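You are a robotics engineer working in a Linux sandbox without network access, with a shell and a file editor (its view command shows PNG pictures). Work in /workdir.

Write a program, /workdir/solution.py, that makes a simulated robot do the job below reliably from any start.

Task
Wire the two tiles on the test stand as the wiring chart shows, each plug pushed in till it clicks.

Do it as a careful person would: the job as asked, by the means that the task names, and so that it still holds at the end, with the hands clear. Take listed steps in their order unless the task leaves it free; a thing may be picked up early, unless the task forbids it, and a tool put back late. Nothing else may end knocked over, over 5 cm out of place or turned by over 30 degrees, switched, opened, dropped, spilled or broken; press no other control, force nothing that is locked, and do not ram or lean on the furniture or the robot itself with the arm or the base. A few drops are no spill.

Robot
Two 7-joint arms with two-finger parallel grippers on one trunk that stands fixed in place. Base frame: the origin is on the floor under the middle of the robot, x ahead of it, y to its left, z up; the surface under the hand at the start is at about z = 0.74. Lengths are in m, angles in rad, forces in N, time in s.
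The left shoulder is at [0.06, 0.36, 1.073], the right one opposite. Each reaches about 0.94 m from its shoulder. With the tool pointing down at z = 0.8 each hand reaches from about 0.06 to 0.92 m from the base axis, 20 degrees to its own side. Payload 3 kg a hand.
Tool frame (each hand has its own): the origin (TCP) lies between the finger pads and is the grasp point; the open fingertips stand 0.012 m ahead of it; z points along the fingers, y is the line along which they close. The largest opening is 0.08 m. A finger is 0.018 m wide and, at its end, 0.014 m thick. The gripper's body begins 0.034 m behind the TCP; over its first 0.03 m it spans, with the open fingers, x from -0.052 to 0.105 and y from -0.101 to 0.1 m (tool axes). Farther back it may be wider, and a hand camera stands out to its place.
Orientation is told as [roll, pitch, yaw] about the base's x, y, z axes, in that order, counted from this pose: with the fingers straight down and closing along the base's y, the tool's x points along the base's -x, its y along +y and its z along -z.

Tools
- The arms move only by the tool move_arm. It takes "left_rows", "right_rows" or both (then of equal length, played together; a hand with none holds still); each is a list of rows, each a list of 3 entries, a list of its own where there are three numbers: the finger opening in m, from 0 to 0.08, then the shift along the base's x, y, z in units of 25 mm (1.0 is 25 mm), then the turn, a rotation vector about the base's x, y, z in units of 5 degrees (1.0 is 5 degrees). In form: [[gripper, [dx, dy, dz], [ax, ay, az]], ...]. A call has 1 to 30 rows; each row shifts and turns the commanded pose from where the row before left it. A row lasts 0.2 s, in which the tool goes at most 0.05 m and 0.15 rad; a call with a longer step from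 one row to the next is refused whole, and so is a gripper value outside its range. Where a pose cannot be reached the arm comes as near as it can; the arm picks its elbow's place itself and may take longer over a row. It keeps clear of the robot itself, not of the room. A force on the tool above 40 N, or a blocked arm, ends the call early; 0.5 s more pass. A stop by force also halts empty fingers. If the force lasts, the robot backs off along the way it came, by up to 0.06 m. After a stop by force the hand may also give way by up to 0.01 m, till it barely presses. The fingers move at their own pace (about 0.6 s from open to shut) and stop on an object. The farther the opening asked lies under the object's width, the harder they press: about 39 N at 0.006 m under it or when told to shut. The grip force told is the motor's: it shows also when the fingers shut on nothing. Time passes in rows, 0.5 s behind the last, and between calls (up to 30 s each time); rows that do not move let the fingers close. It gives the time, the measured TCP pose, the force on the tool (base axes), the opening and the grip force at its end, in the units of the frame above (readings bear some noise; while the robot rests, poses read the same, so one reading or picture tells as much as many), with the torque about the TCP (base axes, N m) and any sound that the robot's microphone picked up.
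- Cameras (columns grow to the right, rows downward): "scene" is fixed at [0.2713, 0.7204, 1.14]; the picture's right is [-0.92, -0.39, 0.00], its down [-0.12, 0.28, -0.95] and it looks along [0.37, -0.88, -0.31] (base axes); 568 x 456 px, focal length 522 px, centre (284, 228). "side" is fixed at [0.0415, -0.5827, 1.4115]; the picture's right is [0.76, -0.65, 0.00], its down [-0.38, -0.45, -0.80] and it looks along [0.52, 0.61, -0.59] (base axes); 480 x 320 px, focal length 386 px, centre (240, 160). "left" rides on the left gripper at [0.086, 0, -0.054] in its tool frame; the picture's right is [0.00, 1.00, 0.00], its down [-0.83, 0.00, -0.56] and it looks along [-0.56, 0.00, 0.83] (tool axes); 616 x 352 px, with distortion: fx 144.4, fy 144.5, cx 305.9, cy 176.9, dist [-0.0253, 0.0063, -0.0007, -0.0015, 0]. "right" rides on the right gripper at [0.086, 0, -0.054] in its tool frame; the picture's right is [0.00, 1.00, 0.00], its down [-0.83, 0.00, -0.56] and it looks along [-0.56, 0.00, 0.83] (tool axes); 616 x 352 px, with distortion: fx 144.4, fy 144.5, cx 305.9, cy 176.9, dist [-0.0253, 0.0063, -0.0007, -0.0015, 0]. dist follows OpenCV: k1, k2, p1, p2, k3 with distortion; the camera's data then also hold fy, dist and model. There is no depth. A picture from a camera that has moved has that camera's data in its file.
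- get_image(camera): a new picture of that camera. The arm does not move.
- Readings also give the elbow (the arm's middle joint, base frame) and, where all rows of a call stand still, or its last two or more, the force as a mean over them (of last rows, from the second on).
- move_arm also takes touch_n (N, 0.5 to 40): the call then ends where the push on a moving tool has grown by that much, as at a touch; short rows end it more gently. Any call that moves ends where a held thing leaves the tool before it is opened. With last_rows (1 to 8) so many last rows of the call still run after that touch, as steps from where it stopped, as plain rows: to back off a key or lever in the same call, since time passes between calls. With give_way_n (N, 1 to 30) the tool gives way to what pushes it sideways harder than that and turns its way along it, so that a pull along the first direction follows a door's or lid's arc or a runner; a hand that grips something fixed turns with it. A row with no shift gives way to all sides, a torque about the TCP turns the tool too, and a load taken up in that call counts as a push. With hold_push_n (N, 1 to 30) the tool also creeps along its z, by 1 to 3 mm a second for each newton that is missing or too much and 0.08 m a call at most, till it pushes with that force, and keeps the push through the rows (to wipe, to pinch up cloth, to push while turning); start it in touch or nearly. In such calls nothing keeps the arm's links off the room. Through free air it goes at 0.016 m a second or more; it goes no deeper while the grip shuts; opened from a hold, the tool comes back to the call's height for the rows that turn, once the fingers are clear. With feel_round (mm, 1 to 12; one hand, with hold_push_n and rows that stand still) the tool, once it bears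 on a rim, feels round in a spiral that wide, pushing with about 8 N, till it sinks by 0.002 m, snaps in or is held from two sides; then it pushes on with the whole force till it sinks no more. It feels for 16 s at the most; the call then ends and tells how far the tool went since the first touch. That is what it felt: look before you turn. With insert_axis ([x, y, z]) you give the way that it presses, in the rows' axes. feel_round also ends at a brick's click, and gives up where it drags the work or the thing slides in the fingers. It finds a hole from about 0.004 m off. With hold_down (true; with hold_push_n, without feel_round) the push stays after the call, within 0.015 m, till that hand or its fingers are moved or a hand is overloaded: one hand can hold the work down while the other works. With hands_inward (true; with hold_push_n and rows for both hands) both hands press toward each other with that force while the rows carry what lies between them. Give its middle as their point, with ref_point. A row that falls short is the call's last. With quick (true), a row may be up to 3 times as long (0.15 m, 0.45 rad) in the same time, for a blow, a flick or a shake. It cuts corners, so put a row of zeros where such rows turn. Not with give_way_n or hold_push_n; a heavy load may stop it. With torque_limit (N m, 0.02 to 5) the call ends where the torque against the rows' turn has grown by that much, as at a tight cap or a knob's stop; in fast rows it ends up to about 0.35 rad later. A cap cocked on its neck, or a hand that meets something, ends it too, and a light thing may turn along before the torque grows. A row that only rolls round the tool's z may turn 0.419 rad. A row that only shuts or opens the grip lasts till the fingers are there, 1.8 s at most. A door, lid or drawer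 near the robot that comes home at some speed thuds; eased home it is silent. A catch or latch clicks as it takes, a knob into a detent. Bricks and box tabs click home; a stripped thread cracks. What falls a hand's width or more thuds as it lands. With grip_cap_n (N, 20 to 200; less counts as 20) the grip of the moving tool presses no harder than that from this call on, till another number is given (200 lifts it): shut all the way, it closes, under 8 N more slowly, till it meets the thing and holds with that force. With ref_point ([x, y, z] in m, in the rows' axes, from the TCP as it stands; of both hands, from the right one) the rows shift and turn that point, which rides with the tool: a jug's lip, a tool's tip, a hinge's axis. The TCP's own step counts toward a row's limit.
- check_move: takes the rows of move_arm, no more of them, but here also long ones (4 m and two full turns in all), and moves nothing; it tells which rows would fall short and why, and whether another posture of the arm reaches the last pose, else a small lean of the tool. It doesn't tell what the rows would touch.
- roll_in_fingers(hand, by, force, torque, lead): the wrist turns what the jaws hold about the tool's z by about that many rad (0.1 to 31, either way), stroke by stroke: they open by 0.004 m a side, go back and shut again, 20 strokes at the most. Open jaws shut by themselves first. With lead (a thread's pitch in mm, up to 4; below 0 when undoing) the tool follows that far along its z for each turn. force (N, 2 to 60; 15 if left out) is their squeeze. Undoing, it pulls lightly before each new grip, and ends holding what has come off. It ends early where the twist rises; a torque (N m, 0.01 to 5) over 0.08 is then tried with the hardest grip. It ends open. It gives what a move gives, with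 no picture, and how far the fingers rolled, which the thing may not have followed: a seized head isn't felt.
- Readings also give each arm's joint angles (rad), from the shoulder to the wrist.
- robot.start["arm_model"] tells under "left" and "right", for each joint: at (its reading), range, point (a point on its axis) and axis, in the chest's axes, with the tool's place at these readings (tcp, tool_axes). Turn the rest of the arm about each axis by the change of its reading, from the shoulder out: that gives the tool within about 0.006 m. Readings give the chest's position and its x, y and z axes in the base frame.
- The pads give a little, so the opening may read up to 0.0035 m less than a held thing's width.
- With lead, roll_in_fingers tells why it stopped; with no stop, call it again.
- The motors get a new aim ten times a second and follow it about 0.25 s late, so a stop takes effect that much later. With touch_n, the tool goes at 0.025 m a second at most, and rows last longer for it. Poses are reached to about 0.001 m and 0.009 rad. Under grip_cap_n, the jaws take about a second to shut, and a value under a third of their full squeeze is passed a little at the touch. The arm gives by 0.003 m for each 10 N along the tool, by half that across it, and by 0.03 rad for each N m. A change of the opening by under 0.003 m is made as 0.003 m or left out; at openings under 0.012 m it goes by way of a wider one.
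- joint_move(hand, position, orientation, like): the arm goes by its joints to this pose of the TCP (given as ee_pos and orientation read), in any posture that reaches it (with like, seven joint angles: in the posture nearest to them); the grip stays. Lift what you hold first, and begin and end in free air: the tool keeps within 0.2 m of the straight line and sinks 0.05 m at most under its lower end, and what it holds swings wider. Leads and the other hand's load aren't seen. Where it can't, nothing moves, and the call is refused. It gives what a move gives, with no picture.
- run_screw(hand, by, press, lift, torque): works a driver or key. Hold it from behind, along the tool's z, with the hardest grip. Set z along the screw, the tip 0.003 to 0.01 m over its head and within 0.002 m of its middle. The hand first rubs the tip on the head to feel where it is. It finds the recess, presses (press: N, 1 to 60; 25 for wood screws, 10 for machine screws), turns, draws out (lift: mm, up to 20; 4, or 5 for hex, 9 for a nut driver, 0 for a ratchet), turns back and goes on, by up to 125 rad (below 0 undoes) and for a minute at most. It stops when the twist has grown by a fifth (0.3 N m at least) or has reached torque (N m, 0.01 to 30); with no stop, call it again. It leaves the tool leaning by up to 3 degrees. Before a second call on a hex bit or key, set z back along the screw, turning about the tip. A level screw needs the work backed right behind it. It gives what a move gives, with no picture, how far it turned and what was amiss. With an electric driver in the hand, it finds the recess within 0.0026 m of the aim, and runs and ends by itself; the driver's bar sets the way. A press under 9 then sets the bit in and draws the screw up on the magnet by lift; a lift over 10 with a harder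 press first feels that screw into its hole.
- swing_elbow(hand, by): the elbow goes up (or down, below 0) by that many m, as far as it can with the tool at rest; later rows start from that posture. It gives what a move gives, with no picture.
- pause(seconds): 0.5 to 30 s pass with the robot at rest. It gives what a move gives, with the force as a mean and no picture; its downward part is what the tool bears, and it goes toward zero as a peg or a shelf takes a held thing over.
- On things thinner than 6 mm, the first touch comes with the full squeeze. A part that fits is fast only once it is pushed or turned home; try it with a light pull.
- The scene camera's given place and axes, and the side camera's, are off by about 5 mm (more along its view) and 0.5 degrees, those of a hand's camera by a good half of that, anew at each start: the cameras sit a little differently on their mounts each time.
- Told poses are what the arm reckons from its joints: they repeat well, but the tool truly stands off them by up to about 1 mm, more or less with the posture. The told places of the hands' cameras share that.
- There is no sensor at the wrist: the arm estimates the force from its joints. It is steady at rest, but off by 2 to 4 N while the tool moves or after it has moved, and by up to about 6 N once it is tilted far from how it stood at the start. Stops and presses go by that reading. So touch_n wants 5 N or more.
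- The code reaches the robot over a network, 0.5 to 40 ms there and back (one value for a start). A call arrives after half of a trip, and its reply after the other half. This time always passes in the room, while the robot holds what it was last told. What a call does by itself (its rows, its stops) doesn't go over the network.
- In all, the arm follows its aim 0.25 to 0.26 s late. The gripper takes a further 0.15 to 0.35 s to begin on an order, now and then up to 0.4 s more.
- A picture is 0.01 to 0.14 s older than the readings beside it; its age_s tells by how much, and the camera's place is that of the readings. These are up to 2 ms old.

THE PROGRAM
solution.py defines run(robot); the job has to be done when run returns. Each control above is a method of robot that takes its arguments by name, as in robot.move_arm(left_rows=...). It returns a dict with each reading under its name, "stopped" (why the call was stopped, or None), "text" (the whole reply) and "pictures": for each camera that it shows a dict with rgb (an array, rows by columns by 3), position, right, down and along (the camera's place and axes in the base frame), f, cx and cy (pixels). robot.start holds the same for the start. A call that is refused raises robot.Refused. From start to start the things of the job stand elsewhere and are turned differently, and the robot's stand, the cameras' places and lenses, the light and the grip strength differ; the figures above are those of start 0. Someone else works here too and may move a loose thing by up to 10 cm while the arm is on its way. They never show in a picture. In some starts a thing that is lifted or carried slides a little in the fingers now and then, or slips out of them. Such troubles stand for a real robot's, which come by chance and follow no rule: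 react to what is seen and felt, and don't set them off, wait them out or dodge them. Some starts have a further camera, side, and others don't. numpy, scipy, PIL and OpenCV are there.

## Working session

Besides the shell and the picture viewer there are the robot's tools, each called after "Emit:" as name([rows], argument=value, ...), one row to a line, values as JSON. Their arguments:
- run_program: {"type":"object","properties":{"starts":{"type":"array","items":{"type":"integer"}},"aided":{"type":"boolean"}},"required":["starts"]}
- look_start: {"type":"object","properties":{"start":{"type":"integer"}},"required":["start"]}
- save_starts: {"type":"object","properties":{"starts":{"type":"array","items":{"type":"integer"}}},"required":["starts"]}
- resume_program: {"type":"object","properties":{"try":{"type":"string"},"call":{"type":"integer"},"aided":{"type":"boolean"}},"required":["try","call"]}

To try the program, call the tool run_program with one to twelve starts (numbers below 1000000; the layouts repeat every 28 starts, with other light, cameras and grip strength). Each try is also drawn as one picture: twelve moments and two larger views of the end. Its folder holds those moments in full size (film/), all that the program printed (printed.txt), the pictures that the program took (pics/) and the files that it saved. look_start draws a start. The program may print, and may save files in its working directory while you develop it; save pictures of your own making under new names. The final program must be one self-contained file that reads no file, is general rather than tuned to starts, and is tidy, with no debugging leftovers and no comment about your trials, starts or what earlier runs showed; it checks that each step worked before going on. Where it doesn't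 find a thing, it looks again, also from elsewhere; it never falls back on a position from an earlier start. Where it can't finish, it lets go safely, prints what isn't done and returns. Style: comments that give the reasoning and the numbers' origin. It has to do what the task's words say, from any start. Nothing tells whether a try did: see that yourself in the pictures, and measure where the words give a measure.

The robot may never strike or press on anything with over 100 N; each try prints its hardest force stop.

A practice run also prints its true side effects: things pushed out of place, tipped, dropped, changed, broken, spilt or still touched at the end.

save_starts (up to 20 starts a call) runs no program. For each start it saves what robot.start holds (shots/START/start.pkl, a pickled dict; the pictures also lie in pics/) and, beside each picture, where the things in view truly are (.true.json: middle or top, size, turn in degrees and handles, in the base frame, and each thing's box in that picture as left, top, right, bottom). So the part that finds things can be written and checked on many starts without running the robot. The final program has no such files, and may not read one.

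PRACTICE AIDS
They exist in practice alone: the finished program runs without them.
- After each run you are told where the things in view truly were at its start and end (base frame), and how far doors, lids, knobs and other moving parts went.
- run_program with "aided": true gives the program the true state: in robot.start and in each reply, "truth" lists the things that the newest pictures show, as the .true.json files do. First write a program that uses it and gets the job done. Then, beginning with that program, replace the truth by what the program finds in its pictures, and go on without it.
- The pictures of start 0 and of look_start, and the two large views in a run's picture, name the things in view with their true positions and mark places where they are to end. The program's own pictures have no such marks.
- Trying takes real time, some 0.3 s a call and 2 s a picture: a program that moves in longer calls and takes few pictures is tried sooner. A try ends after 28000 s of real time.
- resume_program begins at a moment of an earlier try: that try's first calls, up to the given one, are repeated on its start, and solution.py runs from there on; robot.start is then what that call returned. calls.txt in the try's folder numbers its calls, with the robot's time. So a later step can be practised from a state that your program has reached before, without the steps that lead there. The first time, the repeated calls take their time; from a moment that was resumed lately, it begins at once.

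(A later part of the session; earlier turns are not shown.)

```bash
cd /workdir; ls -la; cat base.py geo.py kin.py; cat solution.py
```

```text
total 64
drwxr-xr-x  7 agent agent 4096 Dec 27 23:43 .
drwxr-xr-x 22 root  root  4096 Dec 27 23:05 ..
-rw-r--r--  1 agent agent 5426 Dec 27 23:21 aided1.py
-rw-r--r--  1 agent agent 1542 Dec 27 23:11 base.py
-rw-r--r--  1 agent agent 3363 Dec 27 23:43 cal1.py
-rw-r--r--  1 agent agent 1229 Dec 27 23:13 geo.py
-rw-r--r--  1 agent agent 1381 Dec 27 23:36 kin.py
-rw-r--r--  1 agent agent  749 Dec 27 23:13 mont.py
drwxr-xr-x  2 agent agent 4096 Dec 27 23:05 pics
drwxr-xr-x 15 agent agent 4096 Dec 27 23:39 runs
drwxr-xr-x 30 agent agent 4096 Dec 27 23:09 shots
-rw-r--r--  1 agent agent 3607 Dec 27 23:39 solution.py
drwxr-xr-x  3 agent agent 4096 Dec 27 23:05 start0
-rw-r--r--  1 agent agent  632 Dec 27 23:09 sum.py
drwxr-xr-x  2 agent agent 4096 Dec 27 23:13 v
import numpy as np, cv2, pickle, os, time
from scipy.spatial.transform import Rotation as Rot
R0=np.diag([-1.,1,-1])
def rpy(o): return Rot.from_euler('xyz',o).as_matrix()@R0
def ori(yaw,tilt,flip=False):
    R=Rot.from_euler('xyz',[0,-np.radians(tilt),np.radians(yaw)]).as_matrix()@R0
    return R@np.diag([-1.,-1,1]) if flip else R
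class B:
    def __init__(s,robot):
        s.r=robot; s.last=robot.start; s.g={h:0.08 for h in('left','right')}; s.log=[]
    def pose(s,h): return np.array(s.last[h+'_ee_pos']),rpy(s.last[h+'_orientation'])
    def note(s,tag,r):
        s.last=r if 'left_ee_pos' in r else s.last
        s.log.append((tag,r)); return r
    def show(s,tag,h):
        r=s.last
        print(tag,r['time_s'],r[h+'_ee_pos'],r[h+'_orientation'],'F',r[h+'_force'],'T',r[h+'_torque'],'w',r[h+'_width'],r[h+'_gripper_force'],r['stopped'],r.get('sound'),list(r.get('pictures',{})))
    def go(s,h,p,R=None,g=None,step=0.04,tag='go',**kw):
        p0,Ra=s.pose(h)
        if R is None:R=Ra
        if g is not None:s.g[h]=g
        d=np.array(p)-p0; w=Rot.from_matrix(R@Ra.T).as_rotvec()
        n=int(max(1,np.ceil(np.linalg.norm(d)/step),np.ceil(np.linalg.norm(w)/0.13)))
        rows=[[s.g[h],(d/n/0.025).tolist(),(np.degrees(w)/n/5).tolist()]]*n
        for i in range(0,n,30):
            r=s.note(tag,s.r.move_arm(**{h+'_rows':rows[i:i+30]},**kw))
        s.show(tag,h); return r
    def pic(s,c,tag='pic'):
        r=s.r.get_image(camera=c); s.note(tag,r); return r
    def save(s): pickle.dump(s.log,open('log.pkl','wb'))
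import numpy as np,cv2,pickle,json
from base import *
def load(run,name):
    c=json.load(open(f'{run}/pics/{name}.json')); c['rgb']=cv2.imread(f'{run}/pics/{name}.png')[:,:,::-1].copy(); return c
def KD(c): return np.array([[c['f'],0,c['cx']],[0,c.get('fy',c['f']),c['cy']],[0,0,1.]]),np.array(c.get('dist',[0,0,0,0,0]),float)
def Rc(c):
    R=np.array([c['right'],c['down'],c['along']],float); u,_,v=np.linalg.svd(R); return u@v
def proj(c,P):
    P=np.asarray(P,float); q=(P-c['position'])@Rc(c).T
    x,y=q[...,0]/q[...,2],q[...,1]/q[...,2]; K,(k1,k2,p1,p2,k3)=KD(c); r=x*x+y*y; s=1+r*(k1+r*(k2+r*k3))
    return np.stack([(x*s+2*p1*x*y+p2*(r+2*x*x))*K[0,0]+K[0,2],(y*s+p1*(r+2*y*y)+2*p2*x*y)*K[1,1]+K[1,2]],-1)
def rays(c,uv):
    K,D=KD(c); n=cv2.undistortPointsIter(np.asarray(uv,float).reshape(-1,1,2),K,D,None,None,(3,30,1e-9)).reshape(-1,2)
    return np.c_[n,np.ones(len(n))]@Rc(c)
def rect(c,o,a,b,ra,rb,res):
    A,Bb=np.meshgrid(np.arange(ra[0],ra[1],res),np.arange(rb[0],rb[1],res))
    P=np.array(o)+A[...,None]*np.array(a)+Bb[...,None]*np.array(b)
    uv=proj(c,P).astype(np.float32); d=(P-c['position'])@np.array(c['along'])
    uv[d<0.01]=-10
    return cv2.remap(c['rgb'],uv[...,0],uv[...,1],cv2.INTER_CUBIC)
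import numpy as np
from scipy.spatial.transform import Rotation as Rot
def turn(a,t):
    K=np.array([[0,-a[2],a[1]],[a[2],0,-a[0]],[-a[1],a[0],0]]); return np.eye(3)+np.sin(t)*K+(1-np.cos(t))*K@K
class Arm:
    def __init__(s,start,h):
        m=start['arm_model'][h]; s.h=h; s.o=np.array(start['chest position'])
        s.at=np.array(m['at']); s.rng=np.array(m['range']); s.pt=np.array(m['point']); s.ax=np.array(m['axis']); s.ax/=np.linalg.norm(s.ax,axis=1)[:,None]
        s.tcp=np.array(m['tcp']); s.R=np.array(m['tool_axes']).T
    def fk(s,q):
        R=np.eye(3); t=s.o.copy(); P=[];A=[]
        for i in range(7):
            P.append(R@s.pt[i]+t); A.append(R@s.ax[i])
            Ri=turn(s.ax[i],q[i]-s.at[i]); t=t+R@(s.pt[i]-Ri@s.pt[i]); R=R@Ri
        return R@s.tcp+t,R@s.R,np.array(P),np.array(A)
    def ik(s,p,R,q=None,j3=0.0):
        q=np.array([0.2,0.6,0,1.9,0,0.4,0.3]) if q is None else np.array(q,float)
        for it in range(60):
            pp,RR,P,A=s.fk(q)
            e=np.r_[p-pp,0.3*Rot.from_matrix(R@RR.T).as_rotvec(),0.02*(j3-q[2])]
            J=np.vstack([np.cross(A,pp-P).T,0.3*A.T,0.02*np.eye(7)[2]])
            dq=np.linalg.solve(J.T@J+1e-4*np.eye(7),J.T@e); dq*=min(1,0.4/(np.abs(dq).max()+1e-9))
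            q=np.clip(q+dq,s.rng[:,0]+0.08,s.rng[:,1]-0.08)
            if np.abs(dq).max()<1e-3: break
        return q,np.linalg.norm(e[:6])
import numpy as np, cv2, pickle, os, time
from scipy.spatial.transform import Rotation as Rot
R0=np.diag([-1.,1,-1])
def rpy(o): return Rot.from_euler('xyz',o).as_matrix()@R0
def ori(yaw,tilt,flip=False):
    R=Rot.from_euler('xyz',[0,-np.radians(tilt),np.radians(yaw)]).as_matrix()@R0
    return R@np.diag([-1.,-1,1]) if flip else R
class B:
    def __init__(s,robot):
        s.r=robot; s.last=robot.start; s.g={h:0.08 for h in('left','right')}; s.log=[]
    def pose(s,h): return np.array(s.last[h+'_ee_pos']),rpy(s.last[h+'_orientation'])
    def note(s,tag,r):
        s.last=r if 'left_ee_pos' in r else s.last
        s.log.append((tag,r)); return r
    def show(s,tag,h):
        r=s.last
        print(tag,r['time_s'],r[h+'_ee_pos'],r[h+'_orientation'],'F',r[h+'_force'],'T',r[h+'_torque'],'w',r[h+'_width'],r[h+'_gripper_force'],r['stopped'],r.get('sound'),list(r.get('pictures',{})))
    def go(s,h,p,R=None,g=None,step=0.04,tag='go',**kw):
        p0,Ra=s.pose(h)
        if R is None:R=Ra
        if g is not None:s.g[h]=g
        d=np.array(p)-p0; w=Rot.from_matrix(R@Ra.T).as_rotvec()
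        n=int(max(1,np.ceil(np.linalg.norm(d)/step),np.ceil(np.linalg.norm(w)/0.13)))
        rows=[[s.g[h],(d/n/0.025).tolist(),(np.degrees(w)/n/5).tolist()]]*n
        for i in range(0,n,30):
            r=s.note(tag,s.r.move_arm(**{h+'_rows':rows[i:i+30]},**kw))
        s.show(tag,h); return r
    def pic(s,c,tag='pic'):
        r=s.r.get_image(camera=c); s.note(tag,r); return r
    def save(s): pickle.dump(s.log,open('log.pkl','wb'))
def hd(y): y=np.radians(y); return np.array([np.cos(y),np.sin(y),0])
def run(robot):
    b=B(robot); T=23; h='right'
    b.show=lambda *a:None
    def still(h,k=2): return b.note('still',robot.move_arm(**{h+'_rows':[[b.g[h],[0,0,0],[0,0,0]]]*k}))
    b.go('left',[0.42,0.42,1.08],ori(0,0))
    def look():
        b.go(h,b.pose(h)[0]*[1,1,0]+[-0.02,0,0.9]); b.go(h,[0.52,-0.05,0.98],ori(0,10)); tr=b.pic(h,'survey')['truth']
        st=[t for t in tr if 'stand' in t['name']][0]; print('stand',st['centre'],st['yaw'])
        sy=st['yaw']+90; n=hd(sy); return tr,sy,n,hd(sy-90),np.array(st['centre'])-n*0.0395
    def push(n,face,step,N,fmax,dmin):
        out=[];f0=np.array(b.last[h+'_force']); snap=0
        for i in range(N):
            rr=b.note('push',robot.move_arm(right_rows=[[b.g[h],(n*step/0.025).tolist(),[0,0,0]]]))
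            f=np.array(rr['right_force'])-f0; d=(face-b.pose(h)[0])@n
            out.append('%.1f:%.0f%s'%(d*1e3,-f@n,'*'+str(rr['heard']) if 'heard' in rr else ''))
            snap+=('heard' in rr) or snap>0
            if -f@n>fmax or rr['stopped'] or d<dmin or snap>2: break
        print(' '.join(out))
    for name,u in(('data',0),('power',0.0445)):
        tr,sy,n,r,face=look()
        t=min([t for t in tr if t['name']==name+' plug'],key=lambda t:abs(t['centre'][1]-face[1]+(0.1 if name=='data' else 0.2)))
        y=t['yaw']+90; p=np.array(t['centre'])+[0,0,0.0085]-hd(y)*0.003; tgt=face+r*u+[0,0,0.0085]
        b.go(h,p+[0,0,0.13],ori(y,T),g=0.028); b.go(h,p+[0,0,0.03]); b.go(h,p,ori(y,T),step=0.01)
        b.g[h]=0; rr=still(h,1); print(name,rr['right_width'],rr['right_gripper_force'])
        b.go(h,p+[0,0,0.085],step=0.02); b.go(h,tgt-n*0.045+[0,0,0.03],ori(sy,T),step=0.02); b.go(h,tgt-n*0.034,ori(sy,T),step=0.02)
        push(n,face,0.002,20,35,0.012)
        b.g[h]=0.026; still(h,1); b.go(h,b.pose(h)[0]+[0,0,0.05]-n*0.02)
    tr,sy,n,r,face=look()
    tgt=face+r*0.19+[0,0,0.0085]
    b.go(h,tgt-n*0.05+[0,0,0.06],ori(sy,T+7),g=0); b.go(h,tgt-n*0.017,step=0.02)
    push(n,face,0.002,20,35,0.005)
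    look()
```

```bash
cd /workdir; cat cal1.py; cat aided1.py; cat mont.py; cat sum.py; ls runs; ls runs/007_start0 | head -30
```

```text
from geo import *
from scipy.optimize import least_squares
np.set_printoptions(precision=2,suppress=True,linewidth=200)
U=np.array([-0.222,-0.16,-0.098,-0.0445,0,0.0445,0.098,0.16,0.222])
def hd(y): return np.array([np.cos(y),np.sin(y),0])
def colours(rgb):
    f=rgb.astype(np.float32)+4; r,g,b=f[...,0],f[...,1],f[...,2]
    a,c=np.log(r/g),np.log(np.minimum(r,g)/b)
    red=np.clip((a-0.25)/0.45,0,1); yel=np.clip((c-0.3)/0.45,0,1)*np.clip((0.65-a)/0.2,0,1)
    return yel,red
res=0.0005
g=(np.arange(64)-31.5)*res; X,Y=np.meshgrid(g,g)
TY=((abs(X)<0.012)&(abs(Y)<0.012)&~((abs(X)<0.0065)&(abs(Y)<0.0045))).astype(np.float32); TR=((np.hypot(X,Y)<0.012)&(np.hypot(X,Y)>0.003)).astype(np.float32)
TY=cv2.GaussianBlur(TY,(0,0),1.5);TR=cv2.GaussianBlur(TR,(0,0),1.5)
def measure(c,face,yaw):
    r=hd(yaw-np.pi/2); out=[]
    for i,u in enumerate(U):
        o=face+r*u; m=24; e=(31.5+m)*res
        uv=proj(c,o)
        if not(15<uv[0]<600 and 15<uv[1]<285) or (o-c['position'])@c['along']<0.02: continue
        im=rect(c,o,r,[0,0,-1],(-e,e+res/2),(-e,e+res/2),res); k=colours(im)[i%2]
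        s=cv2.matchTemplate(k,(TY,TR)[i%2],cv2.TM_CCOEFF_NORMED); y,x=np.unravel_index(s.argmax(),s.shape)
        if s[y,x]<0.85 or min(x,y)<1 or max(x,y)>2*m-1: continue
        dx=0.5*(s[y,x-1]-s[y,x+1])/(s[y,x-1]-2*s[y,x]+s[y,x+1]); dy=0.5*(s[y-1,x]-s[y+1,x])/(s[y-1,x]-2*s[y,x]+s[y+1,x])
        out.append((i,proj(c,o+r*(x+dx-m)*res+np.array([0,0,-1])*(y+dy-m)*res),s[y,x]))
    return out
a=np.radians(34.2); N=np.array([[0,1,0],[-np.cos(a),0,-np.sin(a)],[-np.sin(a),0,np.cos(a)]]); M=np.array([0.086,0,-0.054])
if __name__=='__main__':
  for s in (0,2,3):
    L=pickle.load(open(f'runs/007_start{s}/log.pkl','rb'))
    st=[t for t in [r for t,r in L if t=='survey'][0]['truth'] if 'stand' in t['name']][0]
    yaw=np.radians(st['yaw']+90); face=np.array(st['centre'])-hd(yaw)*0.042
    for h in('right','left'):
        V=[]
        for t,r in L:
            if 'left_ee_pos' in r: last=r
            if t=='early' and h in r['pictures']: early=measure(r['pictures'][h],face,yaw)
            if t=='cal' and h in r['pictures']:
                c=r['pictures'][h]; V.append((c,np.array(last[h+'_ee_pos']),rpy(last[h+'_orientation']),measure(c,face,yaw)))
        print(s,h,[len(v[3]) for v in V],'early-late',[ (a[1]-b[1]) for a,b in zip(early,V[4][3])][:3])
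        for mode in('cam','tcp'):
            def f(x,det=False):
                R=[];dR=Rot.from_rotvec(x[3:6]*1e-3).as_matrix(); Us=U+np.r_[-x[13],-x[12],-x[11],-x[10],0,x[10],x[11],x[12],0]*1e-3*0
                for c,p,Rt,obs in V:
                    if mode=='cam': Rt=(N.T@Rc(c)).T; p=c['position']-Rt@M
                    A=dR@N@Rt.T; cc=dict(c,position=p+Rt@(M+x[:3]*1e-3),right=A[0],down=A[1],along=A[2])
                    P=face+x[6:9]*1e-3+hd(yaw+x[9]*1e-3-np.pi/2)*(U+np.r_[-x[13],-x[12],-x[11],-x[10],0,x[10],x[11],x[12],x[13]]*1e-3)[:,None]
                    R.append(np.array([proj(cc,P[i])-uv for i,uv,_ in obs]).reshape(-1,2))
                if det: return R
                return np.r_[np.concatenate(R).ravel()/0.3,x[:3]/3,x[3:6]/6,x[10:]/1]
            o=least_squares(f,np.zeros(14)); R=f(o.x,True); sd=np.sqrt(np.diag(np.linalg.inv(o.jac.T@o.jac)))
            print('  ',mode,o.x,'rms',np.array([np.sqrt((r**2).mean()) if len(r) else 0 for r in R]))
        print('   sd ',sd)
import numpy as np, cv2, pickle, os, time
from scipy.spatial.transform import Rotation as Rot
R0=np.diag([-1.,1,-1])
def rpy(o): return Rot.from_euler('xyz',o).as_matrix()@R0
def ori(yaw,tilt,flip=False):
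    R=Rot.from_euler('xyz',[0,-np.radians(tilt),np.radians(yaw)]).as_matrix()@R0
    return R@np.diag([-1.,-1,1]) if flip else R
class B:
    def __init__(s,robot):
        s.r=robot; s.last=robot.start; s.g={h:0.08 for h in('left','right')}; s.log=[]
    def pose(s,h): return np.array(s.last[h+'_ee_pos']),rpy(s.last[h+'_orientation'])
    def note(s,tag,r):
        s.last=r if 'left_ee_pos' in r else s.last
        s.log.append((tag,r)); return r
    def show(s,tag,h):
        r=s.last
        print(tag,r['time_s'],r[h+'_ee_pos'],r[h+'_orientation'],'F',r[h+'_force'],'T',r[h+'_torque'],'w',r[h+'_width'],r[h+'_gripper_force'],r['stopped'],r.get('sound'),list(r.get('pictures',{})))
    def go(s,h,p,R=None,g=None,step=0.04,tag='go',**kw):
        p0,Ra=s.pose(h)
        if R is None:R=Ra
        if g is not None:s.g[h]=g
        d=np.array(p)-p0; w=Rot.from_matrix(R@Ra.T).as_rotvec()
        n=int(max(1,np.ceil(np.linalg.norm(d)/step),np.ceil(np.linalg.norm(w)/0.13)))
        rows=[[s.g[h],(d/n/0.025).tolist(),(np.degrees(w)/n/5).tolist()]]*n
        for i in range(0,n,30):
            r=s.note(tag,s.r.move_arm(**{h+'_rows':rows[i:i+30]},**kw))
        s.show(tag,h); return r
    def pic(s,c,tag='pic'):
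        r=s.r.get_image(camera=c); s.note(tag,r); return r
    def save(s): pickle.dump(s.log,open('log.pkl','wb'))
def hd(y): y=np.radians(y); return np.array([np.cos(y),np.sin(y),0])
U=dict(AIN=-0.222,A5=-0.16,AOUT=-0.098,D5A=-0.0445,DATA=0,D5B=0.0445,BIN=0.098,B5=0.16)
def run(robot):
    b=B(robot); T=23
    b.show=lambda *a:None
    park={'left':[0.42,0.42,1.08],'right':[0.42,-0.42,1.08]}
    def still(h,k=2): return b.note('still',robot.move_arm(**{h+'_rows':[[b.g[h],[0,0,0],[0,0,0]]]*k}))
    b.go('left',park['left'],ori(0,0))
    b.go('right',[0.5,-0.05,0.98],ori(0,10)); still('right'); tr=b.pic('right','survey')['truth']
    st=[t for t in tr if 'stand' in t['name']][0]
    sy=st['yaw']+90; n=hd(sy); r=hd(sy-90); face=np.array(st['centre'])-n*0.0395
    def loc(p): p=np.array(p)-face; return np.round([p@r,-p@n,p[2]+face[2]],3)
    for h,sg in(('right',1),('left',-1)):
        b.go(h,face+r*sg*0.08-n*0.12+[0,0,0.12],ori(sy,T))
        for u,d,z,y,t in((0.08,0.08,0.03,0,23),(0.08,0.09,0.06,30,23),(0.08,0.09,0.06,-30,23),(0.0,0.05,0.02,0,23),(0.16,0.05,0.02,0,23),(0.08,0.06,0.08,0,0),(0.08,0.07,0.06,0,40)):
            b.go(h,face+r*sg*u-n*d+[0,0,z],ori(sy+y,t)); 
            if u==0.16: b.pic(h,'early')
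            still(h); b.pic(h,'cal')
        b.go(h,b.pose(h)[0]+[0,0,0.08]); b.go(h,park[h],ori(0,0))
    cur=['left']
    def leads():
        b.pic('scene'); tr=b.pic(cur[0],'look')['truth']; out=[]
        for t in tr:
            if t['name'].endswith('lead'): out.append([t['name'],[]])
            elif t['name'].endswith('plug'): out[-1][1].append(t)
        return out
    L=leads()
    for l in L: print(l[0],[(loc(p['centre']),p['yaw']+90-sy,p['tilt']) for p in l[1]])
    idx=lambda nm:sorted([i for i,l in enumerate(L) if l[0].startswith(nm)],key=lambda i:loc(L[i][1][0]['centre'])[0]+loc(L[i][1][1]['centre'])[0])
    Y,Rr=idx('data'),idx('power')
    for i,ss in((Y[0],('AIN','DATA')),(Y[1],('AOUT','BIN')),(Rr[0],('A5','D5A')),(Rr[1],('D5B','B5'))):
        js=sorted((0,1),key=lambda j:loc(L[i][1][j]['centre'])[0])
        jobs=list(zip(js,ss))
        mv=[U[s]-loc(L[i][1][j]['centre'])[0] for j,s in jobs]
        if L[i][0].startswith('data'):
            if abs(mv[1])<abs(mv[0]): jobs=jobs[::-1]
        elif sum(mv)>0: jobs=jobs[::-1]
        for j,s in jobs:
            t=L[i][1][j]; y=(t['yaw']+90+180)%360-180; p=np.array(t['centre']); tgt=face+r*U[s]+[0,0,0.0085]
            h='left' if p[1]+tgt[1]>0 else 'right'
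            if h!=cur[0]: b.go(cur[0],park[cur[0]],ori(0,0)); cur[0]=h
            print('==',s,h,loc(p),y-sy,t['tilt'])
            p=p+[0,0,0.0085]-hd(y)*0.003
            b.go(h,p+[0,0,0.13],ori(y,T),g=0.028); b.pic(h,'above')
            b.go(h,p+[0,0,0.05]); b.pic(h,'near')
            rr=b.go(h,p,ori(y,T),step=0.01,touch_n=15); print('  down',rr['stopped'],b.pose(h)[0]-p,rr[h+'_force'])
            b.g[h]=0; rr=still(h,1); print('  w',rr[h+'_width'])
            b.go(h,p+[0,0,0.085],step=0.02); b.pic(h,'held')
            b.go(h,tgt-n*0.045+[0,0,0.03],ori(sy,T),step=0.02)
            rr=b.go(h,tgt-n*0.036,ori(sy,T),step=0.02); b.pic(h,'front'); print('  F',rr[h+'_force'],rr[h+'_width'],rr[h+'_joint angles'])
            rr=b.note('feel',robot.move_arm(**{h+'_rows':[[0,[0,0,0],[0,0,0]]]*3},hold_push_n=30,feel_round=4,insert_axis=n.tolist()))
            print('  feel',rr['time_s'],loc(b.pose(h)[0])-[U[s],0,0],rr[h+'_force'],rr['stopped'],[l for l in rr['text'].split('\n') if not l.startswith(('left','right','chest','time'))])
            b.g[h]=0.026; still(h,1)
            b.go(h,b.pose(h)[0]+[0,0,0.05]-n*0.02)
            b.go(h,face+r*U[s]*0.5-n*0.1+[0,0,0.16],ori(sy,0))
            L2=leads()
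            if len(L2)==4 and all(len(l[1])==2 for l in L2): L=L2
            else: print('  not all seen')
            print('  ',[(loc(p['centre']).tolist(),p['yaw']+90-sy,p['tilt']) for p in L[i][1]])
    for l in L: print(l[0],[(loc(p['centre']),p['yaw']+90-sy,p['tilt']) for p in l[1]])
    b.save()
import sys,cv2,numpy as np,os
# mont.py out cols scale crop(x0,y0,x1,y1 or -) files...
out,cols,sc,crop=sys.argv[1],int(sys.argv[2]),float(sys.argv[3]),sys.argv[4]
ims=[]
for f in sys.argv[5:]:
    i=cv2.imread(f)
    if crop!='-':
        x0,y0,x1,y1=map(int,crop.split(',')); i=i[y0:y1,x0:x1]
    i=cv2.resize(i,None,fx=sc,fy=sc,interpolation=cv2.INTER_CUBIC if sc>1 else cv2.INTER_AREA)
    p=f.split('/')
    cv2.putText(i,(p[1] if len(p)>2 else '')+' '+p[-1][:-4],(3,12),0,0.42,(255,0,255),1); ims.append(i)
H=max(i.shape[0] for i in ims);W=max(i.shape[1] for i in ims)
rows=-(-len(ims)//cols);M=np.zeros((rows*H,cols*W,3),np.uint8)
for k,i in enumerate(ims): M[k//cols*H:k//cols*H+i.shape[0],k%cols*W:k%cols*W+i.shape[1]]=i
cv2.imwrite(out,M)
import json,pickle,glob
for s in range(28):
    T={}
    for f in sorted(glob.glob(f'shots/{s}/pics/*.true.json')):
        for t in json.load(open(f))['things']:
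            T[(t['name'],tuple(t['centre']))]=t
    d=pickle.load(open(f'shots/{s}/start.pkl','rb'))
    print('== ',s,list(d['pictures']),d['left_ee_pos'],d['right_ee_pos'],d['left_orientation'],d['chest position'],d['pictures']['left']['f'],d['pictures']['left']['rgb'].shape, d['pictures']['scene']['position'])
    for k,t in sorted(T.items()):
        if 'lead' in k[0]: continue
        print('   ',t['name'],t['centre'],t.get('size'),t.get('yaw'),t.get('tilt'))
003_start0
004_start0
005_start0
006_start0
007_start0
007_start2
007_start3
008_start0
008_start14
008_start2
008_start5
008_start8
008_start9
calls.txt
film
film.png
log.pkl
pics
printed.txt
solution.py
```

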